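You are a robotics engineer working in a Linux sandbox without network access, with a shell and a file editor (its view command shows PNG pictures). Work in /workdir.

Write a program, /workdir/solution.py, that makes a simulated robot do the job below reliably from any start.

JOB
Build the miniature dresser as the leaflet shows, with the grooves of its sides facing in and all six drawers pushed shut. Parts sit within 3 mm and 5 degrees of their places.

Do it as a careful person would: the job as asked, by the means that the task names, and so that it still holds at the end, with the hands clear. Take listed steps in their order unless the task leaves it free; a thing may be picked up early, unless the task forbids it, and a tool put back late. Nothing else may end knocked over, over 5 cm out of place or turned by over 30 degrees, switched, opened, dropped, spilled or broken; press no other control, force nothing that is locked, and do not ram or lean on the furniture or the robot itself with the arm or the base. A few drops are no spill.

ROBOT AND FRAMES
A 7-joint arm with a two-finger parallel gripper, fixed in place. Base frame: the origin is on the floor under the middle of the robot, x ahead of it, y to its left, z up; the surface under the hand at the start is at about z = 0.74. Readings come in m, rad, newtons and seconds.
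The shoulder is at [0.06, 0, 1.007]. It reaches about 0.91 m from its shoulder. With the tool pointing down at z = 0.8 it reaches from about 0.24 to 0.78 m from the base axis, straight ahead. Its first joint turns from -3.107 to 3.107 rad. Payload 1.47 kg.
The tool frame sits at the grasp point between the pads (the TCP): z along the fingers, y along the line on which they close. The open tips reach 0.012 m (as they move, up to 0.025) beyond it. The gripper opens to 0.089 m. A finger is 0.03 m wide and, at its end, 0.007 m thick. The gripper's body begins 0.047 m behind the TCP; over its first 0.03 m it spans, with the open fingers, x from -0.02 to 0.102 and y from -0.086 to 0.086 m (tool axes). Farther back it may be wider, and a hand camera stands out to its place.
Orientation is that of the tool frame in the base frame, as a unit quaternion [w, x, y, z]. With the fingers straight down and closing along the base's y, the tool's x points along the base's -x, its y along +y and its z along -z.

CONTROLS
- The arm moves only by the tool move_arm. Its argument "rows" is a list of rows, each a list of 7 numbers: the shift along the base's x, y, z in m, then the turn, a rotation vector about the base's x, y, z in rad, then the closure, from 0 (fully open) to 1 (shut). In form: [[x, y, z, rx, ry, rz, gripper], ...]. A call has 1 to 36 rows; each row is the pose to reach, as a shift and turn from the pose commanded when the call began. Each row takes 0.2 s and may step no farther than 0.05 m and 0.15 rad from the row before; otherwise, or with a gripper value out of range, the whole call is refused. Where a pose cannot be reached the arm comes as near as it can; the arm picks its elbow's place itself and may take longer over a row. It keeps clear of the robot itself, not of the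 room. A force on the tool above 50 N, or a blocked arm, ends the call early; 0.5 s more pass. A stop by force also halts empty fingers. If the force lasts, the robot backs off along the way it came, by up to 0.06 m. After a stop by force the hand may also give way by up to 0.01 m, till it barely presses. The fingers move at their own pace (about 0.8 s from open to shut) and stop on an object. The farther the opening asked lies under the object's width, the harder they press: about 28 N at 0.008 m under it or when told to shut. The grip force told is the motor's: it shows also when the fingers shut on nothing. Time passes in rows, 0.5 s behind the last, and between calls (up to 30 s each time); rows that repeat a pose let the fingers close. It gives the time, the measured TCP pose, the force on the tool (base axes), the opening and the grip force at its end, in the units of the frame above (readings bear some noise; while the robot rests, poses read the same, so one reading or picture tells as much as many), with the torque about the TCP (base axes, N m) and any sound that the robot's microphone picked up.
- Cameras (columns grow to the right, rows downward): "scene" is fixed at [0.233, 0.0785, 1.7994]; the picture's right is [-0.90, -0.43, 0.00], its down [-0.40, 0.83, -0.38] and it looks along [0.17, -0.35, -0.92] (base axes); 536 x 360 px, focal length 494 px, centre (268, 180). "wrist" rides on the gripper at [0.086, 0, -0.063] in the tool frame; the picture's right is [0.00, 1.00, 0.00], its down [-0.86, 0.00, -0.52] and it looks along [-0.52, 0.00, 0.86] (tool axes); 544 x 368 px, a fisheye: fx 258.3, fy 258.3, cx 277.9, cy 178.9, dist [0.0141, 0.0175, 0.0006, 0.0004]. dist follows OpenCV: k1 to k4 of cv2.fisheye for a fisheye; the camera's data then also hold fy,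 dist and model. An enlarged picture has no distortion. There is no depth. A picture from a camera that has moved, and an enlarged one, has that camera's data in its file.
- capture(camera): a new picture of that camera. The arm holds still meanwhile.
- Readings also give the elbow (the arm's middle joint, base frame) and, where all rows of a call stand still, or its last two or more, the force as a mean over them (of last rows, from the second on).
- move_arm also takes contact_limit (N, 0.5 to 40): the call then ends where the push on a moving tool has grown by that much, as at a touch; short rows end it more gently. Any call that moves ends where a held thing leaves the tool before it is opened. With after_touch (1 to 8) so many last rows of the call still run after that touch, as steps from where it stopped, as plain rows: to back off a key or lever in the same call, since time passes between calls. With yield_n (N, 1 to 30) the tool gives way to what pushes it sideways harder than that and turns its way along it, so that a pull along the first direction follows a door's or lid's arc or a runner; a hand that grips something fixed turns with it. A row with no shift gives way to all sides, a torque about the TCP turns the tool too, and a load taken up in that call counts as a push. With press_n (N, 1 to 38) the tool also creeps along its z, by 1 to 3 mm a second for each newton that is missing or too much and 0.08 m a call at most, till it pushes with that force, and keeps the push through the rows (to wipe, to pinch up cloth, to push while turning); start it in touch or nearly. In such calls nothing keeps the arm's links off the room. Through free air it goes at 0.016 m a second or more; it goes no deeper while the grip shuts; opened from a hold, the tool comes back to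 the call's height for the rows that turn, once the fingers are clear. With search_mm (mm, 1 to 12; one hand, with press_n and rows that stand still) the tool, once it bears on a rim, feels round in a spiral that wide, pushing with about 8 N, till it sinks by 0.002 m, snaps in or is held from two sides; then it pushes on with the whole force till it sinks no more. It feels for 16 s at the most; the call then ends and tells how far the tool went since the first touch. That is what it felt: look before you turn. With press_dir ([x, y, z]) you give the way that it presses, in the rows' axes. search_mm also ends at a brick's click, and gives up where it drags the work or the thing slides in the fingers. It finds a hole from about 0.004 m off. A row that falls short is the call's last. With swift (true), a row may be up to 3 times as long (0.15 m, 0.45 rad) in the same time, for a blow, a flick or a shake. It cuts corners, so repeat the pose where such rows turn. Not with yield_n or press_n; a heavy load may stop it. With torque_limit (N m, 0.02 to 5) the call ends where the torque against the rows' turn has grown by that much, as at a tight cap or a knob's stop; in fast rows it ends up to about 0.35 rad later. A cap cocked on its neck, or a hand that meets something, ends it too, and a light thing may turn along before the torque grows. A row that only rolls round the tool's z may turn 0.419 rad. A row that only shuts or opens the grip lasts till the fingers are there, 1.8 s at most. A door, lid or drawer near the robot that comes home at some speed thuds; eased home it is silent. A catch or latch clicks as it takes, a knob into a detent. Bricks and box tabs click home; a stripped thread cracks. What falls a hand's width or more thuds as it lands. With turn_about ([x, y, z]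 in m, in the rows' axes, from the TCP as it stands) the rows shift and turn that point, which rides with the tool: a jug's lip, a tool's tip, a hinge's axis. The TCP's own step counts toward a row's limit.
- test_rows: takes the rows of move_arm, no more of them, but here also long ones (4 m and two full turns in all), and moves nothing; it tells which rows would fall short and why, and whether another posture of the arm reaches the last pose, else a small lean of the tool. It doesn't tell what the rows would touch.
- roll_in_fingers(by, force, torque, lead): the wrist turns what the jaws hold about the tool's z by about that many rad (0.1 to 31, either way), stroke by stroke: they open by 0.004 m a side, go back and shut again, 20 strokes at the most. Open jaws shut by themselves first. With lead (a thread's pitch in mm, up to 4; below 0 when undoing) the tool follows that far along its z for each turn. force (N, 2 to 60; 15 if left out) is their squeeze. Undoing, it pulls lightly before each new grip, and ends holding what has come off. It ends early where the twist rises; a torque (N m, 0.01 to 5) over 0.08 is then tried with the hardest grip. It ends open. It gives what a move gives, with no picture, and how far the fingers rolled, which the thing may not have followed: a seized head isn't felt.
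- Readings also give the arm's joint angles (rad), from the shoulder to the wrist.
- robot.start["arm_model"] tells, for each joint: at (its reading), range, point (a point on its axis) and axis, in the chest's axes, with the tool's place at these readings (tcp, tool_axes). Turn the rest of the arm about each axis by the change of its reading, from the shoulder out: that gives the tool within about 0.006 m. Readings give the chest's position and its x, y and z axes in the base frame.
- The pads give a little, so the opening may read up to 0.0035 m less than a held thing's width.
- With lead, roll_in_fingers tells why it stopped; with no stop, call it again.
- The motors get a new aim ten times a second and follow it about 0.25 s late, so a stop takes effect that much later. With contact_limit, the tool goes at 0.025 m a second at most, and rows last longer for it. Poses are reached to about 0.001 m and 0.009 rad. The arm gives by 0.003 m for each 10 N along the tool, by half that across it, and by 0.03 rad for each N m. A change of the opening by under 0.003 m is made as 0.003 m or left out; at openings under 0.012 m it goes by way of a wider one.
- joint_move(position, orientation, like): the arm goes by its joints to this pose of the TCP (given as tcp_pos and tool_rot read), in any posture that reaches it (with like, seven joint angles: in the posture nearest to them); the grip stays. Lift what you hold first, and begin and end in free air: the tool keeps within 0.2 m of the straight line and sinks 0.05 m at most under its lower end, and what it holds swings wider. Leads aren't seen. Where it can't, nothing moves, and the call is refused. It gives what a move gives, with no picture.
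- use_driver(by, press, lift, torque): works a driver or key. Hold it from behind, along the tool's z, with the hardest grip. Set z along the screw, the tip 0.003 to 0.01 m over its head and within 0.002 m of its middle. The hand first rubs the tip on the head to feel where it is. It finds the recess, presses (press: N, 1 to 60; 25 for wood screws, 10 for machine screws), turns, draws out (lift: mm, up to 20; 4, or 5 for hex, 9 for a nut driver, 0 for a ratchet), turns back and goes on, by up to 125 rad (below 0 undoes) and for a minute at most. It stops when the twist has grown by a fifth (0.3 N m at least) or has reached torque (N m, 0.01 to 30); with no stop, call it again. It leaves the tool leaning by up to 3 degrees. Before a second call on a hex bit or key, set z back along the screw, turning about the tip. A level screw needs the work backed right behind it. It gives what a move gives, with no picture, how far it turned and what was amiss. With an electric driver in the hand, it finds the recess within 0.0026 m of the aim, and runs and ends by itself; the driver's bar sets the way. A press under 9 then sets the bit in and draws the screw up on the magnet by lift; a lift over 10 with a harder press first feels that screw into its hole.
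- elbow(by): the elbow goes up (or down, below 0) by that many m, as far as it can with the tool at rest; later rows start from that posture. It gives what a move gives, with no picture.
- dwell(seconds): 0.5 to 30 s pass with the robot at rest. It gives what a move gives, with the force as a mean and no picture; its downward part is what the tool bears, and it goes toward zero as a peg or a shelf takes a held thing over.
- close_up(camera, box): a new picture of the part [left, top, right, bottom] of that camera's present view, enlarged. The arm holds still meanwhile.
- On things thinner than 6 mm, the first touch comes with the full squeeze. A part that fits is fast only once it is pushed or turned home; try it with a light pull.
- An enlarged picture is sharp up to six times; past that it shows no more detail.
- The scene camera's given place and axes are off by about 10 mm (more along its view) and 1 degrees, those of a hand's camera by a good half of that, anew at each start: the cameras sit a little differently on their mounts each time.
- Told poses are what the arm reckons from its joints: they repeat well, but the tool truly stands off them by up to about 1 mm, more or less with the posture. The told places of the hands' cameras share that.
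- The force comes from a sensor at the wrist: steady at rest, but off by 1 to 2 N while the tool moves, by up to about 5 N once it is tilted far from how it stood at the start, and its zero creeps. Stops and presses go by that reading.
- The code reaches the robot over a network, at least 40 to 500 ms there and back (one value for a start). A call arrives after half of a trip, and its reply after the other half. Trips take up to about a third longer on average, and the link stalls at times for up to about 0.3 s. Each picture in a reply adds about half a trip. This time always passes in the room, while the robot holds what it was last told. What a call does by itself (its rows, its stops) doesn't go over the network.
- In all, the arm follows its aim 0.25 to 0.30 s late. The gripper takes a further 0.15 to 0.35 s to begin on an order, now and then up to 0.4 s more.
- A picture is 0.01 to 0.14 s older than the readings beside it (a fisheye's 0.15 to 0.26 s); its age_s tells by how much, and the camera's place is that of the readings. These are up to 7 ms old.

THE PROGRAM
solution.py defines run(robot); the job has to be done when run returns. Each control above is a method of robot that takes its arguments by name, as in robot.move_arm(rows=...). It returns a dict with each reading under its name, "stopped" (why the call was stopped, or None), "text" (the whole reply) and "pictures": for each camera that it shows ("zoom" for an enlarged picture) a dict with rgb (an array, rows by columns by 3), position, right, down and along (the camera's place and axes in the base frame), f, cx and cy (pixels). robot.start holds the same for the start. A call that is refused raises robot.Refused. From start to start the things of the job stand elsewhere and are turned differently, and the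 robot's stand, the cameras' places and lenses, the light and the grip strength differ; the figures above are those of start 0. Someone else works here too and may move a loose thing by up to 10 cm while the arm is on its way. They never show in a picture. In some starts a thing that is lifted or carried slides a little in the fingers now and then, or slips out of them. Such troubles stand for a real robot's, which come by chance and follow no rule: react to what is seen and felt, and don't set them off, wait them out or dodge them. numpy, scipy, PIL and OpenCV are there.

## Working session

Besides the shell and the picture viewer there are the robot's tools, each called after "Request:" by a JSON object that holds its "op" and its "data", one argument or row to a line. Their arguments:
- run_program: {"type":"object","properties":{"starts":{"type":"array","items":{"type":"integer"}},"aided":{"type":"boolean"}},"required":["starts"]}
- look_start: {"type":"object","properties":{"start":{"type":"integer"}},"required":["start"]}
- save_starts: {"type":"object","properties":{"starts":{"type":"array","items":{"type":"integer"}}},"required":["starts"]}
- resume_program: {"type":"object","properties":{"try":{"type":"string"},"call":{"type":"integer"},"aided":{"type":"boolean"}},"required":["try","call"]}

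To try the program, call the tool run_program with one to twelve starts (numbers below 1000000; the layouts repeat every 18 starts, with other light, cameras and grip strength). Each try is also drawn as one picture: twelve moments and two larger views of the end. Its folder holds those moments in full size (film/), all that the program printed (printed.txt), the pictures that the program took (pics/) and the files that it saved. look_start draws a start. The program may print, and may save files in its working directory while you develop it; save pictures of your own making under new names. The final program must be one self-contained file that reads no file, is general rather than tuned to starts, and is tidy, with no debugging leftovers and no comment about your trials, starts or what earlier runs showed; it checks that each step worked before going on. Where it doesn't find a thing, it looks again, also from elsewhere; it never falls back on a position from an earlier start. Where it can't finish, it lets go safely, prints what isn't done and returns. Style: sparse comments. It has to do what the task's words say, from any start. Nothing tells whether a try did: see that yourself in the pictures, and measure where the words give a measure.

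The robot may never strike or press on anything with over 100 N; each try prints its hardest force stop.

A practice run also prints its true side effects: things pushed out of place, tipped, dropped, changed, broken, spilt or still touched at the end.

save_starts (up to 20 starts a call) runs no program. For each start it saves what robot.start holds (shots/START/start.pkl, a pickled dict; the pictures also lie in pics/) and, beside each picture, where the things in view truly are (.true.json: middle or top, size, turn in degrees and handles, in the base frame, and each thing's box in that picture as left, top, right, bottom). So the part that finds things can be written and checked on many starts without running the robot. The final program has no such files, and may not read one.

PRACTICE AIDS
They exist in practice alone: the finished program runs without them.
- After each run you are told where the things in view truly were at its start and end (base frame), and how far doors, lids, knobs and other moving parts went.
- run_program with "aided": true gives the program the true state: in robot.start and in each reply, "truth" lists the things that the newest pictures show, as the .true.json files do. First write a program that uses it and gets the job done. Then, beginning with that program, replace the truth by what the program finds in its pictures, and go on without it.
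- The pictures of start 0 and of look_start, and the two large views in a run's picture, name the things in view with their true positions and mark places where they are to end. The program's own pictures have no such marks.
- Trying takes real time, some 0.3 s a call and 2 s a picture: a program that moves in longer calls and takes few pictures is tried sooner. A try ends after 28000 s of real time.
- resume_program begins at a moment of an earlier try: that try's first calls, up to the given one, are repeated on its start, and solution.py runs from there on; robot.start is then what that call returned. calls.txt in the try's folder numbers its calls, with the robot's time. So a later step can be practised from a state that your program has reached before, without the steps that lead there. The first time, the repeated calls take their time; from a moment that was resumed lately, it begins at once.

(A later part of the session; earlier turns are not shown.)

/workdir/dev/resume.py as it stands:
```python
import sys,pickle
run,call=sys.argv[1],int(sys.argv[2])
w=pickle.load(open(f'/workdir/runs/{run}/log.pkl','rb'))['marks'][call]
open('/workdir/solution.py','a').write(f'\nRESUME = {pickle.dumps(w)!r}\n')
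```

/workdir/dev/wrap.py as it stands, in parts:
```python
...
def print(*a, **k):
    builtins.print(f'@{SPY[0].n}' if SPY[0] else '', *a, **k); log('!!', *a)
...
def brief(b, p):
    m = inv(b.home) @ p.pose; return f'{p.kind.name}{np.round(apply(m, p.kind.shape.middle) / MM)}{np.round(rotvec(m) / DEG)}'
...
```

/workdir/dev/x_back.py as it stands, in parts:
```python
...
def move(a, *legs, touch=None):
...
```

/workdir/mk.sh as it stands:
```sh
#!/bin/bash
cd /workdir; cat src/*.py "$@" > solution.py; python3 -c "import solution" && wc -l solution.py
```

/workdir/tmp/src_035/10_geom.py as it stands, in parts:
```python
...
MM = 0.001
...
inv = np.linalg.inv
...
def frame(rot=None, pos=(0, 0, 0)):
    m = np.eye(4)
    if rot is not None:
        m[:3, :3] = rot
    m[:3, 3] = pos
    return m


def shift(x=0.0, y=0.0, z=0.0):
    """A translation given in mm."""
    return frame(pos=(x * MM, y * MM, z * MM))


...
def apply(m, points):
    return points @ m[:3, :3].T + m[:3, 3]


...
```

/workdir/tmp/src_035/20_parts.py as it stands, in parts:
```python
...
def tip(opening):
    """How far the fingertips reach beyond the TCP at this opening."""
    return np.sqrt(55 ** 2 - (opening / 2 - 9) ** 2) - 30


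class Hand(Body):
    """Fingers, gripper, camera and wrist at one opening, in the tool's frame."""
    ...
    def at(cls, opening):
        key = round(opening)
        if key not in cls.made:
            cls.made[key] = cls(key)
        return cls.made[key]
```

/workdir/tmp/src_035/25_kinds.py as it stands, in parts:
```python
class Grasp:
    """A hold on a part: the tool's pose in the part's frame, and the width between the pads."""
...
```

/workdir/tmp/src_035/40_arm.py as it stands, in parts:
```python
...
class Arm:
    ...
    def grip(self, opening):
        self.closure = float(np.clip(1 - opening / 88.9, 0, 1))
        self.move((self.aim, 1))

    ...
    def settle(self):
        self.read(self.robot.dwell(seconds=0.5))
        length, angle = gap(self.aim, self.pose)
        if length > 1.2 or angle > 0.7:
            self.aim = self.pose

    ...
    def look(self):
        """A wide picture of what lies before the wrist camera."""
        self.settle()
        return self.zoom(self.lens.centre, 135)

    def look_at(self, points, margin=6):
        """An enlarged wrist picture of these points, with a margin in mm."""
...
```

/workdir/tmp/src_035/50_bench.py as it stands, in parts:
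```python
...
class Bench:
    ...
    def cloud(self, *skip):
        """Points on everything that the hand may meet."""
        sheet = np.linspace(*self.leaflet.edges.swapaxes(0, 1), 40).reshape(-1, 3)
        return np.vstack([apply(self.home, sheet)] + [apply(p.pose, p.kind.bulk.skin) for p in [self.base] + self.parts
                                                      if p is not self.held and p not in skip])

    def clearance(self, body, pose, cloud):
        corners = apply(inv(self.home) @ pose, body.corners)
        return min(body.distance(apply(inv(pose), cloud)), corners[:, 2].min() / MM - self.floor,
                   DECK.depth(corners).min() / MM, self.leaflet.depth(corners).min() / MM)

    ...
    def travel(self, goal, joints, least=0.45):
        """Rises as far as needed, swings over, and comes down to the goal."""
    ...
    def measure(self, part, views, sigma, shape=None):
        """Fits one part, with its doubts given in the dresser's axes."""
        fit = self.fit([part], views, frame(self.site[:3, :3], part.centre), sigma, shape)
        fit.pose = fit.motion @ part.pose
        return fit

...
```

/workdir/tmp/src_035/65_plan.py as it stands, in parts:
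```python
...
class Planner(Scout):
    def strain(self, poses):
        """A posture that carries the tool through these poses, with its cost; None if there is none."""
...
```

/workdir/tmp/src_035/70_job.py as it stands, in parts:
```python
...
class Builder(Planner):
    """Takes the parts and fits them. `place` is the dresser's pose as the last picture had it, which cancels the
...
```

Request:
{"op": "run_program", "data": {
  "starts": [90,91,92,93,94,95,96,97,98,100,103,105],
  "aided": true
}}

```text
start 90: the program ran to its end; ended at 413 s after 210 calls; force stops 0; side effects: none; picture: runs/036_start90/film.png
truly, at the start (base frame, m): dresser side middle [0.506, -0.152, 0.805], turned -135.0 degrees; dresser divider middle [0.552, -0.106, 0.805], turned -135.0 degrees; dresser side middle [0.597, -0.06, 0.805], turned 45.0 degrees; dresser back middle [0.652, -0.129, 0.8], turned -135.0 degrees; dresser top middle [0.45, -0.062, 0.762], turned -135.0 degrees; gallery rail middle [0.576, 0.039, 0.763], turned -135.0 degrees; drawer shelf middle [0.23, -0.279, 0.76], turned -135.0 degrees; drawer shelf middle [0.173, -0.336, 0.76], turned -135.0 degrees; drawer shelf middle [0.117, -0.392, 0.76], turned -135.0 degrees; drawer shelf middle [0.06, -0.449, 0.76], turned -135.0 degrees; miniature drawer middle [0.336, -0.493, 0.762], turned -139.0 degrees; miniature drawer middle [0.061, -0.344, 0.76], turned 50.0 degrees; miniature drawer middle [0.2, -0.603, 0.762], turned 15.0 degrees; miniature drawer middle [0.545, -0.204, 0.762], turned 136.0 degrees; miniature drawer middle [0.23, -0.419, 0.762], turned -150.0 degrees; miniature drawer middle [0.094, -0.533, 0.762], turned -85.0 degrees
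truly, at the end (base frame, m): dresser side middle [0.478, -0.25, 0.813], turned -135.0 degrees; dresser divider middle [0.435, -0.293, 0.813], turned -135.0 degrees; dresser side middle [0.392, -0.336, 0.813], turned 45.0 degrees; dresser back middle [0.538, -0.313, 0.751], turned -135.0 degrees; dresser top middle [0.45, -0.062, 0.762], turned -135.0 degrees; gallery rail middle [0.576, 0.039, 0.763], turned -135.0 degrees; drawer shelf middle [0.23, -0.279, 0.76], turned -135.0 degrees; drawer shelf middle [0.173, -0.336, 0.76], turned -135.0 degrees; drawer shelf middle [0.117, -0.392, 0.76], turned -135.0 degrees; drawer shelf middle [0.06, -0.449, 0.76], turned -135.0 degrees; miniature drawer middle [0.061, -0.344, 0.76], turned 49.0 degrees; miniature drawer middle [0.2, -0.603, 0.762], turned 15.0 degrees; miniature drawer middle [0.543, -0.198, 0.762], turned 132.0 degrees; miniature drawer middle [0.23, -0.418, 0.762], turned -150.0 degrees; miniature drawer middle [0.094, -0.533, 0.762], turned -85.0 degrees; dresser plinth middle [0.437, -0.295, 0.759], turned -135.0 degrees
@193 DROP [-42.  55. 120.]
@206 ['back[-59.  84. -19.][90.  0.  0.]'] 16
@209 drift [-0.45 -0.24] 0.1
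@210 Not done: back, top, lower left shelf, lower right shelf, upper left shelf, upper right shelf, bottom left drawer, bottom right drawer, middle left drawer, middle right drawer, upper left drawer, upper right drawer, rail.
@210 t 413.2

start 91: the program ran to its end; ended at 415 s after 218 calls; force stops 0; side effects: none; picture: runs/036_start91/film.png
truly, at the start (base frame, m): dresser side middle [0.223, 0.576, 0.805], turned -45.0 degrees; dresser divider middle [0.177, 0.622, 0.805], turned -45.0 degrees; dresser side middle [0.131, 0.668, 0.805], turned 135.0 degrees; dresser back middle [0.2, 0.723, 0.8], turned -45.0 degrees; dresser top middle [0.132, 0.521, 0.762], turned -45.0 degrees; gallery rail middle [0.032, 0.647, 0.763], turned -45.0 degrees; drawer shelf middle [0.35, 0.301, 0.76], turned -45.0 degrees; drawer shelf middle [0.407, 0.244, 0.76], turned -45.0 degrees; drawer shelf middle [0.463, 0.187, 0.76], turned -45.0 degrees; drawer shelf middle [0.52, 0.131, 0.76], turned -45.0 degrees; miniature drawer middle [0.625, 0.165, 0.761], turned 104.0 degrees; miniature drawer middle [0.582, 0.371, 0.762], turned -66.0 degrees; miniature drawer middle [0.676, 0.249, 0.762], turned -180.0 degrees; miniature drawer middle [0.438, 0.342, 0.762], turned 2.0 degrees; miniature drawer middle [0.276, 0.335, 0.762], turned 110.0 degrees; miniature drawer middle [0.542, 0.226, 0.762], turned -137.0 degrees
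truly, at the end (base frame, m): dresser side middle [0.321, 0.548, 0.813], turned -45.0 degrees; dresser divider middle [0.364, 0.505, 0.813], turned -45.0 degrees; dresser side middle [0.407, 0.462, 0.813], turned 135.0 degrees; dresser back middle [0.279, 0.608, 0.762], turned 13.0 degrees; dresser top middle [0.132, 0.521, 0.762], turned -45.0 degrees; gallery rail middle [0.032, 0.647, 0.763], turned -45.0 degrees; drawer shelf middle [0.35, 0.301, 0.76], turned -45.0 degrees; drawer shelf middle [0.407, 0.244, 0.76], turned -45.0 degrees; drawer shelf middle [0.463, 0.187, 0.76], turned -45.0 degrees; drawer shelf middle [0.52, 0.131, 0.76], turned -45.0 degrees; miniature drawer middle [0.625, 0.165, 0.761], turned 105.0 degrees; miniature drawer middle [0.582, 0.371, 0.762], turned -66.0 degrees; miniature drawer middle [0.676, 0.249, 0.762], turned -180.0 degrees; miniature drawer middle [0.438, 0.342, 0.762], turned 2.0 degrees; miniature drawer middle [0.276, 0.335, 0.762], turned 110.0 degrees; miniature drawer middle [0.542, 0.226, 0.762], turned -137.0 degrees
@197 DROP [-198.   -0.  174.]
@210 ['back[-133.    9.   -7.][-93. -52.  40.]'] 16
@215 drift [ 0.09 -0.22] 0.1
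@218 Not done: back, top, lower left shelf, lower right shelf, upper left shelf, upper right shelf, bottom left drawer, bottom right drawer, middle left drawer, middle right drawer, upper left drawer, upper right drawer, rail.
@218 t 415.4

start 92: the program ran to its end; ended at 390 s after 218 calls; force stops 0; side effects: none; picture: runs/036_start92/film.png
truly, at the start (base frame, m): dresser side middle [0.415, 0.35, 0.805], turned -90.0 degrees; dresser divider middle [0.415, 0.415, 0.805], turned -90.0 degrees; dresser side middle [0.415, 0.48, 0.805], turned 90.0 degrees; dresser back middle [0.502, 0.47, 0.8], turned -90.0 degrees; dresser top middle [0.312, 0.375, 0.762], turned -90.0 degrees; gallery rail middle [0.33, 0.535, 0.763], turned -90.0 degrees; drawer shelf middle [0.31, 0.065, 0.76], turned -90.0 degrees; drawer shelf middle [0.31, -0.015, 0.76], turned -90.0 degrees; drawer shelf middle [0.31, -0.095, 0.76], turned -90.0 degrees; drawer shelf middle [0.31, -0.175, 0.76], turned -90.0 degrees; miniature drawer middle [0.518, 0.065, 0.762], turned -151.0 degrees; miniature drawer middle [0.262, 0.138, 0.762], turned 177.0 degrees; miniature drawer middle [0.576, -0.162, 0.76], turned -166.0 degrees; miniature drawer middle [0.413, -0.005, 0.762], turned -164.0 degrees; miniature drawer middle [0.432, -0.229, 0.76], turned -164.0 degrees; miniature drawer middle [0.399, -0.132, 0.762], turned 111.0 degrees
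truly, at the end (base frame, m): dresser side middle [0.465, 0.262, 0.813], turned -90.0 degrees; dresser divider middle [0.465, 0.201, 0.813], turned -90.0 degrees; dresser side middle [0.466, 0.14, 0.813], turned 90.0 degrees; dresser back middle [0.55, 0.328, 0.762], turned -89.0 degrees; dresser top middle [0.312, 0.375, 0.762], turned -90.0 degrees; gallery rail middle [0.33, 0.535, 0.763], turned -90.0 degrees; drawer shelf middle [0.31, 0.065, 0.76], turned -90.0 degrees; drawer shelf middle [0.31, -0.015, 0.76], turned -90.0 degrees; drawer shelf middle [0.31, -0.095, 0.76], turned -90.0 degrees; drawer shelf middle [0.31, -0.175, 0.76], turned -90.0 degrees; miniature drawer middle [0.518, 0.065, 0.762], turned -151.0 degrees; miniature drawer middle [0.262, 0.138, 0.762], turned 177.0 degrees; miniature drawer middle [0.576, -0.162, 0.76], turned -166.0 degrees; miniature drawer middle [0.413, -0.005, 0.762], turned -164.0 degrees; miniature drawer middle [0.432, -0.229, 0.76], turned -164.0 degrees; miniature drawer middle [0.399, -0.132, 0.762], turned 111.0 degrees
@189 DROP [-84.  60. 124.]
@211 ['back[-128.   83.   -7.][  -0.  141. -112.]'] 16
@217 drift [-1.1  0.2] 0.2
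@218 Not done: back, top, lower left shelf, lower right shelf, upper left shelf, upper right shelf, bottom left drawer, bottom right drawer, middle left drawer, middle right drawer, upper left drawer, upper right drawer, rail.
@218 t 389.5

start 93: the program ran to its end; ended at 648 s after 357 calls; force stops 0; side effects: none; picture: runs/036_start93/film.png
truly, at the start (base frame, m): dresser side middle [0.117, 0.612, 0.805], turned -45.0 degrees; dresser divider middle [0.071, 0.658, 0.805], turned -45.0 degrees; dresser side middle [0.025, 0.704, 0.805], turned 135.0 degrees; dresser back middle [0.094, 0.758, 0.8], turned -45.0 degrees; dresser top middle [0.026, 0.556, 0.762], turned -45.0 degrees; gallery rail middle [-0.074, 0.682, 0.763], turned -45.0 degrees; drawer shelf middle [0.244, 0.336, 0.76], turned -45.0 degrees; drawer shelf middle [0.301, 0.279, 0.76], turned -45.0 degrees; drawer shelf middle [0.357, 0.223, 0.76], turned -45.0 degrees; drawer shelf middle [0.414, 0.166, 0.76], turned -45.0 degrees; miniature drawer middle [0.378, 0.476, 0.762], turned 28.0 degrees; miniature drawer middle [0.142, 0.395, 0.762], turned -156.0 degrees; miniature drawer middle [0.459, 0.387, 0.762], turned 20.0 degrees; miniature drawer middle [0.216, 0.256, 0.76], turned 33.0 degrees; miniature drawer middle [0.397, 0.326, 0.762], turned -45.0 degrees; miniature drawer middle [0.546, 0.238, 0.762], turned -20.0 degrees
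truly, at the end (base frame, m): dresser side middle [0.215, 0.584, 0.813], turned -45.0 degrees; dresser divider middle [0.258, 0.541, 0.813], turned -46.0 degrees; dresser side middle [0.301, 0.497, 0.813], turned 135.0 degrees; dresser back middle [0.105, 0.732, 0.808], turned -43.0 degrees; dresser top middle [0.026, 0.557, 0.762], turned -45.0 degrees; gallery rail middle [-0.074, 0.682, 0.763], turned -45.0 degrees; drawer shelf middle [0.244, 0.336, 0.76], turned -45.0 degrees; drawer shelf middle [0.301, 0.279, 0.76], turned -45.0 degrees; drawer shelf middle [0.357, 0.223, 0.76], turned -45.0 degrees; drawer shelf middle [0.414, 0.166, 0.76], turned -45.0 degrees; miniature drawer middle [0.378, 0.476, 0.762], turned 28.0 degrees; miniature drawer middle [0.142, 0.395, 0.762], turned -156.0 degrees; miniature drawer middle [0.459, 0.387, 0.762], turned 20.0 degrees; miniature drawer middle [0.216, 0.256, 0.76], turned 33.0 degrees; miniature drawer middle [0.397, 0.326, 0.762], turned -45.0 degrees; miniature drawer middle [0.546, 0.238, 0.762], turned -20.0 degrees
@207 DROP [-269.   35.  110.]
@350 ['back[ 0. 23. 39.][-0. -0. -0.]'] 16
@355 drift [ 0.3  -0.15] -0.3
@356 Not done: back, top, lower left shelf, lower right shelf, upper left shelf, upper right shelf, bottom left drawer, bottom right drawer, middle left drawer, middle right drawer, upper left drawer, upper right drawer, rail.
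@356 t 647.7

start 94: the program ran to its end; ended at 392 s after 210 calls; force stops 0; side effects: none; picture: runs/036_start94/film.png
truly, at the start (base frame, m): dresser side middle [0.415, 0.25, 0.805], turned -90.0 degrees; dresser divider middle [0.415, 0.315, 0.805], turned -90.0 degrees; dresser side middle [0.415, 0.38, 0.805], turned 90.0 degrees; dresser back middle [0.502, 0.37, 0.8], turned -90.0 degrees; dresser top middle [0.312, 0.275, 0.762], turned -90.0 degrees; gallery rail middle [0.33, 0.435, 0.763], turned -90.0 degrees; drawer shelf middle [0.31, -0.035, 0.76], turned -90.0 degrees; drawer shelf middle [0.31, -0.115, 0.76], turned -90.0 degrees; drawer shelf middle [0.31, -0.195, 0.76], turned -90.0 degrees; drawer shelf middle [0.31, -0.275, 0.76], turned -90.0 degrees; miniature drawer middle [0.413, -0.069, 0.762], turned -94.0 degrees; miniature drawer middle [0.551, -0.157, 0.762], turned 77.0 degrees; miniature drawer middle [0.551, -0.282, 0.762], turned -85.0 degrees; miniature drawer middle [0.279, 0.081, 0.762], turned -161.0 degrees; miniature drawer middle [0.231, -0.038, 0.759], turned -35.0 degrees; miniature drawer middle [0.392, -0.25, 0.762], turned 175.0 degrees
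truly, at the end (base frame, m): dresser side middle [0.465, 0.162, 0.813], turned -90.0 degrees; dresser divider middle [0.465, 0.1, 0.813], turned -90.0 degrees; dresser side middle [0.464, 0.04, 0.813], turned 90.0 degrees; dresser back middle [0.5, 0.363, 0.8], turned -90.0 degrees; dresser top middle [0.312, 0.275, 0.762], turned -90.0 degrees; gallery rail middle [0.33, 0.435, 0.763], turned -90.0 degrees; drawer shelf middle [0.31, -0.035, 0.76], turned -90.0 degrees; drawer shelf middle [0.31, -0.115, 0.76], turned -90.0 degrees; drawer shelf middle [0.31, -0.195, 0.76], turned -90.0 degrees; drawer shelf middle [0.31, -0.275, 0.76], turned -90.0 degrees; miniature drawer middle [0.413, -0.069, 0.762], turned -94.0 degrees; miniature drawer middle [0.551, -0.157, 0.762], turned 77.0 degrees; miniature drawer middle [0.551, -0.282, 0.762], turned -85.0 degrees; miniature drawer middle [0.279, 0.081, 0.762], turned -161.0 degrees; miniature drawer middle [0.231, -0.038, 0.759], turned -35.0 degrees; miniature drawer middle [0.392, -0.25, 0.762], turned 175.0 degrees
@184 DROP [-270.   35.   86.]
@206 ['back[-263.   34.   31.][6. 0. 0.]'] 16
@209 drift [-0.69 -0.04] -0.4
@210 Not done: back, top, lower left shelf, lower right shelf, upper left shelf, upper right shelf, bottom left drawer, bottom right drawer, middle left drawer, middle right drawer, upper left drawer, upper right drawer, rail.
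@210 t 391.5

start 95: the program ran to its end; ended at 405 s after 228 calls; force stops 0; side effects: none; picture: runs/036_start95/film.png
truly, at the start (base frame, m): dresser side middle [0.223, 0.576, 0.805], turned -45.0 degrees; dresser divider middle [0.177, 0.622, 0.805], turned -45.0 degrees; dresser side middle [0.131, 0.668, 0.805], turned 135.0 degrees; dresser back middle [0.2, 0.723, 0.8], turned -45.0 degrees; dresser top middle [0.132, 0.521, 0.762], turned -45.0 degrees; gallery rail middle [0.032, 0.647, 0.763], turned -45.0 degrees; drawer shelf middle [0.35, 0.301, 0.76], turned -45.0 degrees; drawer shelf middle [0.407, 0.244, 0.76], turned -45.0 degrees; drawer shelf middle [0.463, 0.187, 0.76], turned -45.0 degrees; drawer shelf middle [0.52, 0.131, 0.76], turned -45.0 degrees; miniature drawer middle [0.506, 0.421, 0.762], turned -45.0 degrees; miniature drawer middle [0.559, 0.379, 0.762], turned -39.0 degrees; miniature drawer middle [0.695, 0.261, 0.762], turned -153.0 degrees; miniature drawer middle [0.236, 0.386, 0.762], turned -79.0 degrees; miniature drawer middle [0.503, 0.29, 0.762], turned -45.0 degrees; miniature drawer middle [0.618, 0.174, 0.762], turned 104.0 degrees
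truly, at the end (base frame, m): dresser side middle [0.322, 0.549, 0.813], turned -45.0 degrees; dresser divider middle [0.365, 0.506, 0.813], turned -45.0 degrees; dresser side middle [0.408, 0.463, 0.813], turned 135.0 degrees; dresser back middle [0.279, 0.671, 0.757], turned 52.0 degrees; dresser top middle [0.132, 0.521, 0.762], turned -45.0 degrees; gallery rail middle [0.032, 0.647, 0.763], turned -45.0 degrees; drawer shelf middle [0.35, 0.301, 0.76], turned -45.0 degrees; drawer shelf middle [0.407, 0.244, 0.76], turned -45.0 degrees; drawer shelf middle [0.463, 0.187, 0.76], turned -45.0 degrees; drawer shelf middle [0.52, 0.131, 0.76], turned -45.0 degrees; miniature drawer middle [0.506, 0.421, 0.762], turned -45.0 degrees; miniature drawer middle [0.559, 0.379, 0.762], turned -39.0 degrees; miniature drawer middle [0.695, 0.261, 0.762], turned -153.0 degrees; miniature drawer middle [0.236, 0.386, 0.762], turned -79.0 degrees; miniature drawer middle [0.503, 0.29, 0.762], turned -45.0 degrees; miniature drawer middle [0.618, 0.174, 0.762], turned 104.0 degrees
@209 DROP [-115.   -1.  188.]
@222 ['back[-178.   53.  -12.][71. 80. 71.]'] 16
@227 drift [-0.27  1.57] 0.2
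@228 Not done: back, top, lower left shelf, lower right shelf, upper left shelf, upper right shelf, bottom left drawer, bottom right drawer, middle left drawer, middle right drawer, upper left drawer, upper right drawer, rail.
@228 t 405.3

start 96: the program ran to its end; ended at 419 s after 229 calls; force stops 0; side effects: none; picture: runs/036_start96/film.png
truly, at the start (base frame, m): dresser side middle [0.258, 0.541, 0.805], turned -45.0 degrees; dresser divider middle [0.212, 0.587, 0.805], turned -45.0 degrees; dresser side middle [0.166, 0.633, 0.805], turned 135.0 degrees; dresser back middle [0.235, 0.687, 0.8], turned -45.0 degrees; dresser top middle [0.168, 0.486, 0.762], turned -45.0 degrees; gallery rail middle [0.067, 0.612, 0.763], turned -45.0 degrees; drawer shelf middle [0.385, 0.265, 0.76], turned -45.0 degrees; drawer shelf middle [0.442, 0.209, 0.76], turned -45.0 degrees; drawer shelf middle [0.499, 0.152, 0.76], turned -45.0 degrees; drawer shelf middle [0.555, 0.095, 0.76], turned -45.0 degrees; miniature drawer middle [0.285, 0.32, 0.762], turned -104.0 degrees; miniature drawer middle [0.535, 0.409, 0.762], turned -166.0 degrees; miniature drawer middle [0.728, 0.236, 0.762], turned -51.0 degrees; miniature drawer middle [0.443, 0.303, 0.762], turned 55.0 degrees; miniature drawer middle [0.556, 0.285, 0.762], turned -88.0 degrees; miniature drawer middle [0.581, 0.195, 0.762], turned 134.0 degrees
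truly, at the end (base frame, m): dresser side middle [0.357, 0.514, 0.813], turned -45.0 degrees; dresser divider middle [0.4, 0.471, 0.813], turned -45.0 degrees; dresser side middle [0.443, 0.428, 0.813], turned 135.0 degrees; dresser back middle [0.252, 0.569, 0.762], turned -20.0 degrees; dresser top middle [0.168, 0.486, 0.762], turned -45.0 degrees; gallery rail middle [0.067, 0.612, 0.763], turned -45.0 degrees; drawer shelf middle [0.385, 0.265, 0.76], turned -45.0 degrees; drawer shelf middle [0.442, 0.209, 0.76], turned -45.0 degrees; drawer shelf middle [0.499, 0.152, 0.76], turned -45.0 degrees; drawer shelf middle [0.555, 0.095, 0.76], turned -45.0 degrees; miniature drawer middle [0.285, 0.32, 0.762], turned -104.0 degrees; miniature drawer middle [0.535, 0.409, 0.762], turned -166.0 degrees; miniature drawer middle [0.728, 0.236, 0.762], turned -51.0 degrees; miniature drawer middle [0.443, 0.303, 0.762], turned 55.0 degrees; miniature drawer middle [0.556, 0.285, 0.762], turned -88.0 degrees; miniature drawer middle [0.581, 0.195, 0.762], turned 134.0 degrees
@100 left side: the arm was stopped on its way (stopped in row 11: the held thing left the tool; the commanded pose is now the measured one)
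@209 DROP [-189.   40.  120.]
@222 ['back[-174.  -37.   -6.][88. 20. 20.]'] 16
@226 drift [-0.16  0.92] -0.0
@229 Not done: back, top, lower left shelf, lower right shelf, upper left shelf, upper right shelf, bottom left drawer, bottom right drawer, middle left drawer, middle right drawer, upper left drawer, upper right drawer, rail.
@229 t 419.0

start 97: the program ran to its end; ended at 426 s after 230 calls; force stops 0; side effects: none; picture: runs/036_start97/film.png
truly, at the start (base frame, m): dresser side middle [0.415, 0.2, 0.805], turned -90.0 degrees; dresser divider middle [0.415, 0.265, 0.805], turned -90.0 degrees; dresser side middle [0.415, 0.33, 0.805], turned 90.0 degrees; dresser back middle [0.502, 0.32, 0.8], turned -90.0 degrees; dresser top middle [0.312, 0.225, 0.762], turned -90.0 degrees; gallery rail middle [0.33, 0.385, 0.763], turned -90.0 degrees; drawer shelf middle [0.31, -0.085, 0.76], turned -90.0 degrees; drawer shelf middle [0.31, -0.165, 0.76], turned -90.0 degrees; drawer shelf middle [0.31, -0.245, 0.76], turned -90.0 degrees; drawer shelf middle [0.31, -0.325, 0.76], turned -90.0 degrees; miniature drawer middle [0.492, -0.092, 0.762], turned 48.0 degrees; miniature drawer middle [0.52, -0.276, 0.762], turned 178.0 degrees; miniature drawer middle [0.445, -0.383, 0.759], turned 32.0 degrees; miniature drawer middle [0.294, 0.076, 0.762], turned 62.0 degrees; miniature drawer middle [0.402, -0.14, 0.762], turned -100.0 degrees; miniature drawer middle [0.386, -0.247, 0.762], turned 27.0 degrees
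truly, at the end (base frame, m): dresser side middle [0.466, 0.112, 0.813], turned -90.0 degrees; dresser divider middle [0.466, 0.051, 0.813], turned -90.0 degrees; dresser side middle [0.466, -0.01, 0.813], turned 90.0 degrees; dresser back middle [0.505, 0.309, 0.8], turned -90.0 degrees; dresser top middle [0.312, 0.225, 0.762], turned -90.0 degrees; gallery rail middle [0.33, 0.385, 0.763], turned -90.0 degrees; drawer shelf middle [0.31, -0.085, 0.76], turned -90.0 degrees; drawer shelf middle [0.31, -0.165, 0.76], turned -90.0 degrees; drawer shelf middle [0.31, -0.245, 0.76], turned -90.0 degrees; drawer shelf middle [0.31, -0.325, 0.76], turned -90.0 degrees; miniature drawer middle [0.492, -0.092, 0.762], turned 48.0 degrees; miniature drawer middle [0.52, -0.276, 0.762], turned 178.0 degrees; miniature drawer middle [0.445, -0.383, 0.759], turned 32.0 degrees; miniature drawer middle [0.294, 0.076, 0.762], turned 62.0 degrees; miniature drawer middle [0.402, -0.14, 0.762], turned -100.0 degrees; miniature drawer middle [0.386, -0.247, 0.762], turned 27.0 degrees
@205 DROP [-270.   33.  113.]
@225 ['back[-258.   38.   32.][ -0. 180.  -0.]'] 16
@229 drift [-0.46  0.34] -0.2
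@230 Not done: back, top, lower left shelf, lower right shelf, upper left shelf, upper right shelf, bottom left drawer, bottom right drawer, middle left drawer, middle right drawer, upper left drawer, upper right drawer, rail.
@230 t 425.4

start 98: the program ran to its end; ended at 384 s after 200 calls; force stops 0; side effects: none; picture: runs/036_start98/film.png
truly, at the start (base frame, m): dresser side middle [0.293, 0.576, 0.805], turned -45.0 degrees; dresser divider middle [0.247, 0.622, 0.805], turned -45.0 degrees; dresser side middle [0.202, 0.668, 0.805], turned 135.0 degrees; dresser back middle [0.27, 0.723, 0.8], turned -45.0 degrees; dresser top middle [0.203, 0.521, 0.762], turned -45.0 degrees; gallery rail middle [0.103, 0.647, 0.763], turned -45.0 degrees; drawer shelf middle [0.421, 0.301, 0.76], turned -45.0 degrees; drawer shelf middle [0.477, 0.244, 0.76], turned -45.0 degrees; drawer shelf middle [0.534, 0.187, 0.76], turned -45.0 degrees; drawer shelf middle [0.59, 0.131, 0.76], turned -45.0 degrees; miniature drawer middle [0.391, 0.646, 0.762], turned 139.0 degrees; miniature drawer middle [0.663, 0.374, 0.762], turned -39.0 degrees; miniature drawer middle [0.776, 0.251, 0.762], turned 43.0 degrees; miniature drawer middle [0.476, 0.374, 0.762], turned 154.0 degrees; miniature drawer middle [0.599, 0.291, 0.762], turned 51.0 degrees; miniature drawer middle [0.662, 0.221, 0.762], turned -9.0 degrees
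truly, at the end (base frame, m): dresser side middle [0.392, 0.549, 0.813], turned -45.0 degrees; dresser divider middle [0.435, 0.505, 0.813], turned -45.0 degrees; dresser side middle [0.478, 0.462, 0.813], turned 135.0 degrees; dresser back middle [0.256, 0.569, 0.766], turned 126.0 degrees; dresser top middle [0.203, 0.523, 0.762], turned -55.0 degrees; gallery rail middle [0.103, 0.647, 0.763], turned -45.0 degrees; drawer shelf middle [0.421, 0.301, 0.76], turned -45.0 degrees; drawer shelf middle [0.477, 0.244, 0.76], turned -45.0 degrees; drawer shelf middle [0.534, 0.187, 0.76], turned -45.0 degrees; drawer shelf middle [0.59, 0.131, 0.76], turned -45.0 degrees; miniature drawer middle [0.393, 0.648, 0.762], turned 139.0 degrees; miniature drawer middle [0.663, 0.374, 0.762], turned -39.0 degrees; miniature drawer middle [0.776, 0.251, 0.762], turned 43.0 degrees; miniature drawer middle [0.476, 0.374, 0.762], turned 154.0 degrees; miniature drawer middle [0.599, 0.291, 0.762], turned 51.0 degrees; miniature drawer middle [0.662, 0.221, 0.762], turned -9.0 degrees
@181 DROP [-119.    3.  167.]
@194 ['back[-171.  -86.   -3.][84. -7. -8.]'] 16
@199 drift [ 0.53 -0.05] -0.2
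@200 Not done: back, top, lower left shelf, lower right shelf, upper left shelf, upper right shelf, bottom left drawer, bottom right drawer, middle left drawer, middle right drawer, upper left drawer, upper right drawer, rail.
@200 t 384.0

start 100: the program ran to its end; ended at 401 s after 214 calls; force stops 0; side effects: none; picture: runs/036_start100/film.png
truly, at the start (base frame, m): dresser side middle [0.223, 0.506, 0.805], turned -45.0 degrees; dresser divider middle [0.177, 0.552, 0.805], turned -45.0 degrees; dresser side middle [0.131, 0.598, 0.805], turned 135.0 degrees; dresser back middle [0.2, 0.652, 0.8], turned -45.0 degrees; dresser top middle [0.132, 0.45, 0.762], turned -45.0 degrees; gallery rail middle [0.032, 0.576, 0.763], turned -45.0 degrees; drawer shelf middle [0.35, 0.23, 0.76], turned -45.0 degrees; drawer shelf middle [0.407, 0.173, 0.76], turned -45.0 degrees; drawer shelf middle [0.463, 0.117, 0.76], turned -45.0 degrees; drawer shelf middle [0.52, 0.06, 0.76], turned -45.0 degrees; miniature drawer middle [0.479, 0.369, 0.762], turned -77.0 degrees; miniature drawer middle [0.549, 0.239, 0.762], turned 73.0 degrees; miniature drawer middle [0.722, 0.232, 0.759], turned 130.0 degrees; miniature drawer middle [0.432, 0.25, 0.762], turned -37.0 degrees; miniature drawer middle [0.247, 0.239, 0.762], turned -65.0 degrees; miniature drawer middle [0.647, 0.174, 0.762], turned -165.0 degrees
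truly, at the end (base frame, m): dresser side middle [0.322, 0.477, 0.813], turned -45.0 degrees; dresser divider middle [0.365, 0.434, 0.813], turned -45.0 degrees; dresser side middle [0.408, 0.391, 0.813], turned 135.0 degrees; dresser back middle [0.203, 0.646, 0.8], turned -45.0 degrees; dresser top middle [0.132, 0.45, 0.762], turned -45.0 degrees; gallery rail middle [0.032, 0.576, 0.763], turned -45.0 degrees; drawer shelf middle [0.35, 0.23, 0.76], turned -45.0 degrees; drawer shelf middle [0.407, 0.173, 0.76], turned -45.0 degrees; drawer shelf middle [0.463, 0.117, 0.76], turned -45.0 degrees; drawer shelf middle [0.52, 0.06, 0.76], turned -45.0 degrees; miniature drawer middle [0.479, 0.369, 0.762], turned -77.0 degrees; miniature drawer middle [0.549, 0.239, 0.762], turned 73.0 degrees; miniature drawer middle [0.722, 0.232, 0.759], turned 130.0 degrees; miniature drawer middle [0.432, 0.25, 0.762], turned -37.0 degrees; miniature drawer middle [0.247, 0.239, 0.762], turned -65.0 degrees; miniature drawer middle [0.647, 0.174, 0.762], turned -165.0 degrees
@189 DROP [-270.   33.  119.]
@210 ['back[-263.   31.   31.][-174.   -0.    0.]'] 16
@213 drift [1.02 0.21] -0.2
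@214 Not done: back, top, lower left shelf, lower right shelf, upper left shelf, upper right shelf, bottom left drawer, bottom right drawer, middle left drawer, middle right drawer, upper left drawer, upper right drawer, rail.
@214 t 401.0

start 103: the program ran to its end; ended at 375 s after 205 calls; force stops 0; side effects: none; picture: runs/036_start103/film.png
truly, at the start (base frame, m): dresser side middle [0.415, 0.2, 0.805], turned -90.0 degrees; dresser divider middle [0.415, 0.265, 0.805], turned -90.0 degrees; dresser side middle [0.415, 0.33, 0.805], turned 90.0 degrees; dresser back middle [0.502, 0.32, 0.8], turned -90.0 degrees; dresser top middle [0.312, 0.225, 0.762], turned -90.0 degrees; gallery rail middle [0.33, 0.385, 0.763], turned -90.0 degrees; drawer shelf middle [0.31, -0.085, 0.76], turned -90.0 degrees; drawer shelf middle [0.31, -0.165, 0.76], turned -90.0 degrees; drawer shelf middle [0.31, -0.245, 0.76], turned -90.0 degrees; drawer shelf middle [0.31, -0.325, 0.76], turned -90.0 degrees; miniature drawer middle [0.509, -0.095, 0.762], turned 12.0 degrees; miniature drawer middle [0.486, -0.187, 0.762], turned 83.0 degrees; miniature drawer middle [0.511, -0.354, 0.762], turned -42.0 degrees; miniature drawer middle [0.272, -0.004, 0.762], turned 178.0 degrees; miniature drawer middle [0.411, -0.2, 0.762], turned -90.0 degrees; miniature drawer middle [0.383, -0.349, 0.762], turned 75.0 degrees
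truly, at the end (base frame, m): dresser side middle [0.464, 0.111, 0.813], turned -90.0 degrees; dresser divider middle [0.464, 0.05, 0.813], turned -90.0 degrees; dresser side middle [0.464, -0.011, 0.813], turned 90.0 degrees; dresser back middle [0.55, 0.128, 0.763], turned -89.0 degrees; dresser top middle [0.312, 0.225, 0.762], turned -90.0 degrees; gallery rail middle [0.33, 0.385, 0.763], turned -90.0 degrees; drawer shelf middle [0.31, -0.085, 0.76], turned -90.0 degrees; drawer shelf middle [0.31, -0.165, 0.76], turned -90.0 degrees; drawer shelf middle [0.31, -0.245, 0.76], turned -90.0 degrees; drawer shelf middle [0.31, -0.325, 0.76], turned -90.0 degrees; miniature drawer middle [0.509, -0.095, 0.762], turned 12.0 degrees; miniature drawer middle [0.486, -0.187, 0.762], turned 83.0 degrees; miniature drawer middle [0.511, -0.354, 0.762], turned -42.0 degrees; miniature drawer middle [0.272, -0.004, 0.762], turned 178.0 degrees; miniature drawer middle [0.411, -0.2, 0.762], turned -90.0 degrees; miniature drawer middle [0.383, -0.349, 0.762], turned 75.0 degrees
@185 DROP [-42.  56. 119.]
@201 ['back[-78.  82.  -6.][   1. -110. -141.]'] 16
@204 drift [-0.28 -0.85] 0.1
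@205 Not done: back, top, lower left shelf, lower right shelf, upper left shelf, upper right shelf, bottom left drawer, bottom right drawer, middle left drawer, middle right drawer, upper left drawer, upper right drawer, rail.
@205 t 374.5

start 105: the program ran to its end; ended at 443 s after 251 calls; force stops 0; side effects: none; picture: runs/036_start105/film.png
truly, at the start (base frame, m): dresser side middle [0.329, 0.541, 0.805], turned -45.0 degrees; dresser divider middle [0.283, 0.587, 0.805], turned -45.0 degrees; dresser side middle [0.237, 0.633, 0.805], turned 135.0 degrees; dresser back middle [0.306, 0.687, 0.8], turned -45.0 degrees; dresser top middle [0.238, 0.486, 0.762], turned -45.0 degrees; gallery rail middle [0.138, 0.612, 0.763], turned -45.0 degrees; drawer shelf middle [0.456, 0.265, 0.76], turned -45.0 degrees; drawer shelf middle [0.513, 0.209, 0.76], turned -45.0 degrees; drawer shelf middle [0.569, 0.152, 0.76], turned -45.0 degrees; drawer shelf middle [0.626, 0.095, 0.76], turned -45.0 degrees; miniature drawer middle [0.628, 0.391, 0.762], turned 141.0 degrees; miniature drawer middle [0.512, 0.344, 0.762], turned -133.0 degrees; miniature drawer middle [0.775, 0.292, 0.762], turned -144.0 degrees; miniature drawer middle [0.321, 0.369, 0.762], turned -72.0 degrees; miniature drawer middle [0.602, 0.273, 0.762], turned -59.0 degrees; miniature drawer middle [0.737, 0.177, 0.762], turned 36.0 degrees
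truly, at the end (base frame, m): dresser side middle [0.428, 0.513, 0.813], turned -45.0 degrees; dresser divider middle [0.47, 0.471, 0.813], turned -45.0 degrees; dresser side middle [0.513, 0.428, 0.813], turned 135.0 degrees; dresser back middle [0.427, 0.565, 0.8], turned 67.0 degrees; dresser top middle [0.238, 0.486, 0.762], turned -45.0 degrees; gallery rail middle [0.138, 0.612, 0.763], turned -45.0 degrees; drawer shelf middle [0.456, 0.265, 0.76], turned -45.0 degrees; drawer shelf middle [0.513, 0.209, 0.76], turned -45.0 degrees; drawer shelf middle [0.569, 0.152, 0.76], turned -45.0 degrees; drawer shelf middle [0.626, 0.095, 0.76], turned -45.0 degrees; miniature drawer middle [0.628, 0.391, 0.762], turned 141.0 degrees; miniature drawer middle [0.512, 0.344, 0.762], turned -133.0 degrees; miniature drawer middle [0.775, 0.292, 0.762], turned -144.0 degrees; miniature drawer middle [0.321, 0.369, 0.762], turned -72.0 degrees; miniature drawer middle [0.602, 0.273, 0.762], turned -59.0 degrees; miniature drawer middle [0.737, 0.177, 0.762], turned 36.0 degrees
@227 DROP [-93.  -3. 187.]
@245 ['back[-98.  33.  31.][ -9.   6. -68.]'] 16
@250 drift [-0.74 -0.15] 0.0
@251 Not done: back, top, lower left shelf, lower right shelf, upper left shelf, upper right shelf, bottom left drawer, bottom right drawer, middle left drawer, middle right drawer, upper left drawer, upper right drawer, rail.
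@251 t 443.2
```

```bash
cd /workdir && python3 - <<'E'
import cv2,numpy as np
ims=[]
for s in (90,91,92,93,95,96,98,103,105):
    im=cv2.imread(f'runs/036_start{s}/landed.jpg')
    im=cv2.resize(im,(440,440),interpolation=cv2.INTER_AREA); cv2.putText(im,str(s),(5,25),0,0.8,(0,0,255),2); ims.append(im)
cv2.imwrite('tmp/m.png',np.vstack([np.hstack(ims[i:i+3]) for i in (0,3,6)]))
E
```

```text
(no output)
```

View /workdir/tmp/m.png

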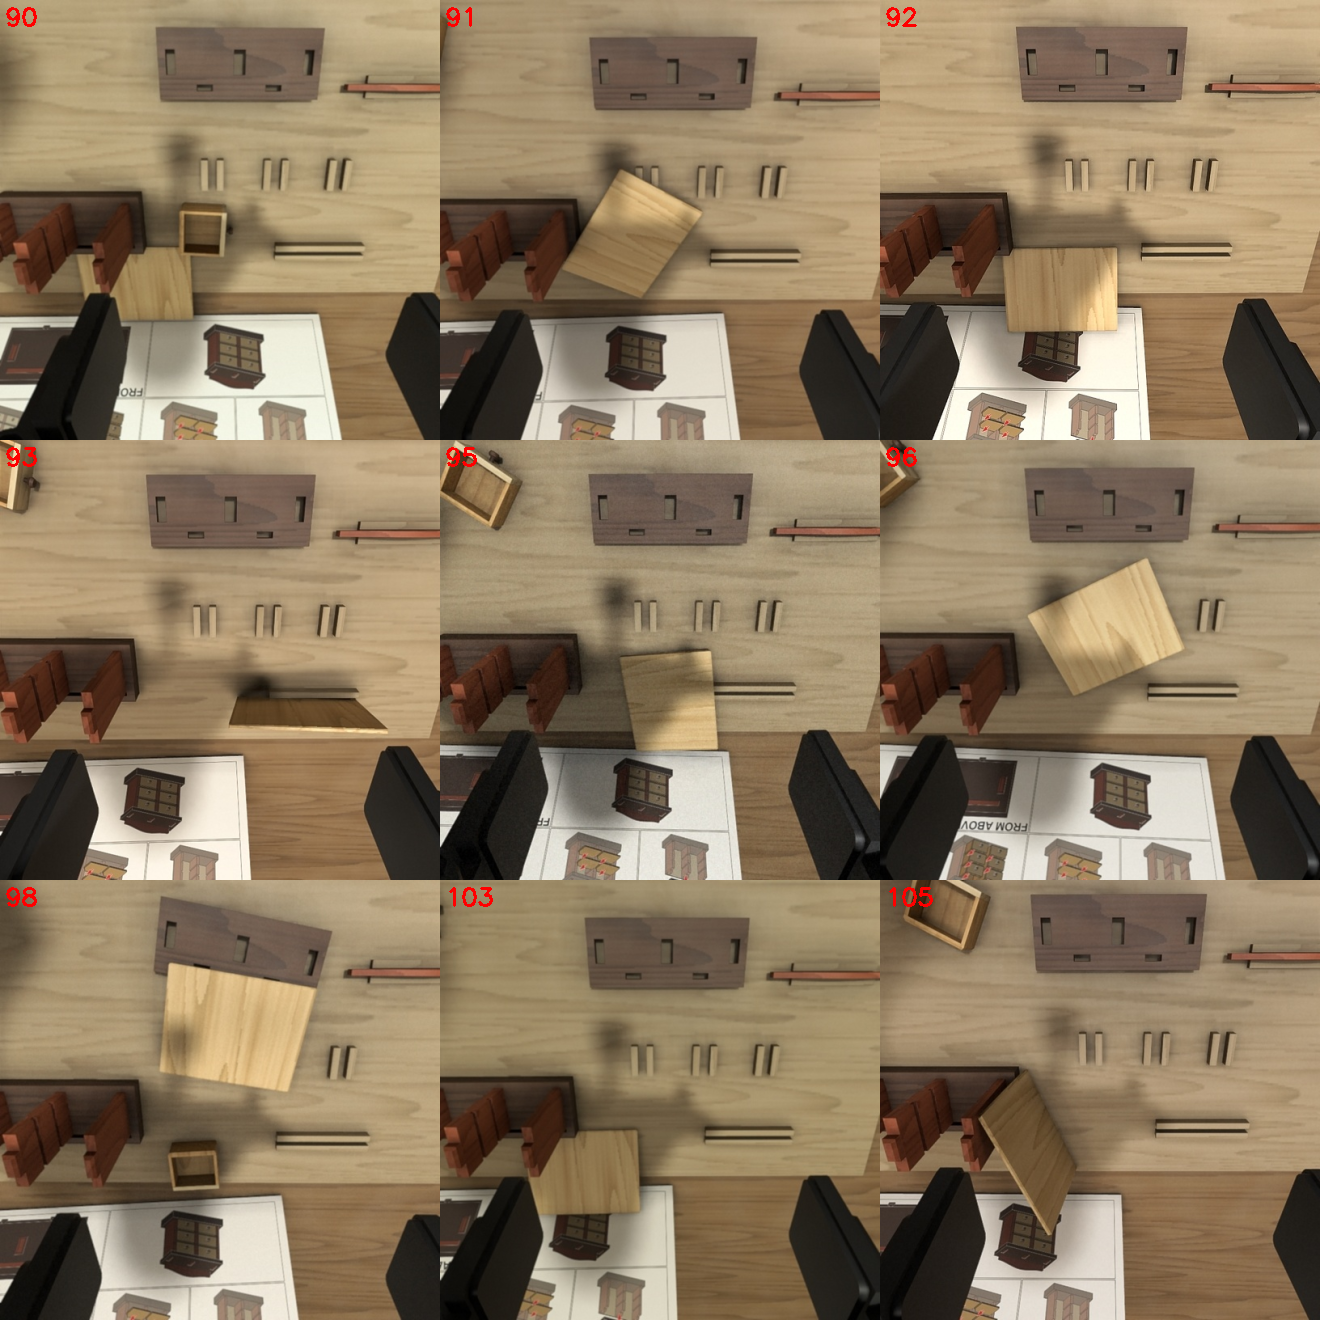

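```bash
cd /workdir && grep -h '== back mark' runs/036_start{90,91,92,93,95,96,98,103,105}/log.txt | awk '{printf "%s ", $4}'; cat > dev/x_corner.py <<'E'

def main(b):
    p = next(p for p in b.parts if p.kind.name == 'back'); arm = b.arm
    grasps = []
    for sx, sz, flip, about in itertools.product((-1, 1), (-1, 1), (1, -1), (1, -1)):
        out = np.array([sx, 0, sz]) / 2 ** 0.5; z = np.array([0, flip, 0.]); x = about * out
        pos = np.array([65 * sx, 0, 51 + 51 * sz]) - out * 15 + z * (1.5 - tip(60))
        if about == -1: grasps.append(Grasp(frame(np.c_[x, np.cross(z, x), z], pos * MM), 60))
    best = None
    for g in grasps:
        tool = p.pose @ g.pose
        if tool[2, 2] > -0.6: continue
        c = b.clearance(Hand.at(72), tool, b.cloud(p)); w = b.strain([tool @ shift(z=-60), tool])
        print('corner', np.round(apply(inv(b.home), tool[:3, 3]) / MM), round(c, 1), w and round(w.cost, 2))
        if w and c > 0 and (best is None or w.cost < best[0].cost): best = (w, g)
    w, g = best
    b.travel(p.pose @ g.pose @ shift(z=-60), w.joints); arm.grip(72)
    fit = b.measure(p, [arm.look_at(p.corners, 15)], (2, 2, 1.5, 1.5, 1.5, 2)); p.pose = fit.pose; print(fit.support, brief(b, p))
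    tool = p.pose @ g.pose
    arm.move((tool @ shift(z=-20), 10), (tool, 2), touch=5)
    arm.grip(63); arm.grip(57); print('width', arm.opening); arm.settle(); arm.settle(); print('width', arm.opening)
    cv2.imwrite('a.jpg', arm.look().rgb[..., ::-1])
    arm.move((shift(z=40) @ arm.aim, 3)); print('width', arm.opening, arm.stopped)
    cv2.imwrite('b.jpg', arm.look().rgb[..., ::-1])
    print([t for t in SPY[0].truth or [] if 'back' in t['name']])
    Builder.withdraw = lambda b: None
E
./mk.sh dev/wrap.py dev/x_corner.py; python3 dev/resume.py 036_start96 222
```

```text
180 206 182 210 177 211 194 350 194 222 196 222 166 194 172 201 212 245 2055 solution.py
```

Request:
{"op": "resume_program", "data": {
  "try": "036_start96",
  "call": 222,
  "aided": true
}}

```text
start 96: the program ran to its end; ended at 430 s after 18 calls; force stops 0; side effects: none; picture: runs/037_start96/film.png
truly, at the start (base frame, m): dresser side middle [0.258, 0.541, 0.805], turned -45.0 degrees; dresser divider middle [0.212, 0.587, 0.805], turned -45.0 degrees; dresser side middle [0.166, 0.633, 0.805], turned 135.0 degrees; dresser back middle [0.235, 0.687, 0.8], turned -45.0 degrees; dresser top middle [0.168, 0.486, 0.762], turned -45.0 degrees; gallery rail middle [0.067, 0.612, 0.763], turned -45.0 degrees; drawer shelf middle [0.385, 0.265, 0.76], turned -45.0 degrees; drawer shelf middle [0.442, 0.209, 0.76], turned -45.0 degrees; drawer shelf middle [0.499, 0.152, 0.76], turned -45.0 degrees; drawer shelf middle [0.555, 0.095, 0.76], turned -45.0 degrees; miniature drawer middle [0.285, 0.32, 0.762], turned -104.0 degrees; miniature drawer middle [0.535, 0.409, 0.762], turned -166.0 degrees; miniature drawer middle [0.728, 0.236, 0.762], turned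 -51.0 degrees; miniature drawer middle [0.443, 0.303, 0.762], turned 55.0 degrees; miniature drawer middle [0.556, 0.285, 0.762], turned -88.0 degrees; miniature drawer middle [0.581, 0.195, 0.762], turned 134.0 degrees
truly, at the end (base frame, m): dresser side middle [0.357, 0.514, 0.813], turned -45.0 degrees; dresser divider middle [0.4, 0.471, 0.813], turned -45.0 degrees; dresser side middle [0.443, 0.428, 0.813], turned 135.0 degrees; dresser back middle [0.259, 0.571, 0.761], turned -22.0 degrees; dresser top middle [0.168, 0.486, 0.762], turned -45.0 degrees; gallery rail middle [0.067, 0.612, 0.763], turned -45.0 degrees; drawer shelf middle [0.385, 0.265, 0.76], turned -45.0 degrees; drawer shelf middle [0.442, 0.209, 0.76], turned -45.0 degrees; drawer shelf middle [0.499, 0.152, 0.76], turned -45.0 degrees; drawer shelf middle [0.555, 0.095, 0.76], turned -45.0 degrees; miniature drawer middle [0.285, 0.32, 0.762], turned -104.0 degrees; miniature drawer middle [0.535, 0.409, 0.762], turned -166.0 degrees; miniature drawer middle [0.728, 0.236, 0.762], turned -51.0 degrees; miniature drawer middle [0.443, 0.303, 0.762], turned 55.0 degrees; miniature drawer middle [0.556, 0.285, 0.762], turned -88.0 degrees; miniature drawer middle [0.581, 0.195, 0.762], turned 134.0 degrees
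@2 corner [-240.  -23.   13.] 14.7 0.56
@2 corner [-206.  -96.   13.] 2.1 0.33
@2 corner [-142.   23.   13.] -1.4 0.17
@2 corner [-107.  -50.   13.] -8.7 0.08
@7 0.7512932413790614 back[-174.  -37.   -7.][88. 20. 20.]
@10 width 56.800000000000004
@12 width 56.800000000000004
@15 width 56.800000000000004 None
@17 [{'name': 'dresser back', 'centre': [0.259, 0.571, 0.761], 'size': [0.13, 0.004, 0.102], 'yaw': -22.0, 'tilt': 82, 'foot_top_z': [0.749, 0.774]}]
@17 drift [-0.16  0.92] -0.0
@18 Not done: back, top, lower left shelf, lower right shelf, upper left shelf, upper right shelf, bottom left drawer, bottom right drawer, middle left drawer, middle right drawer, upper left drawer, upper right drawer, rail.
@18 t 429.5
```

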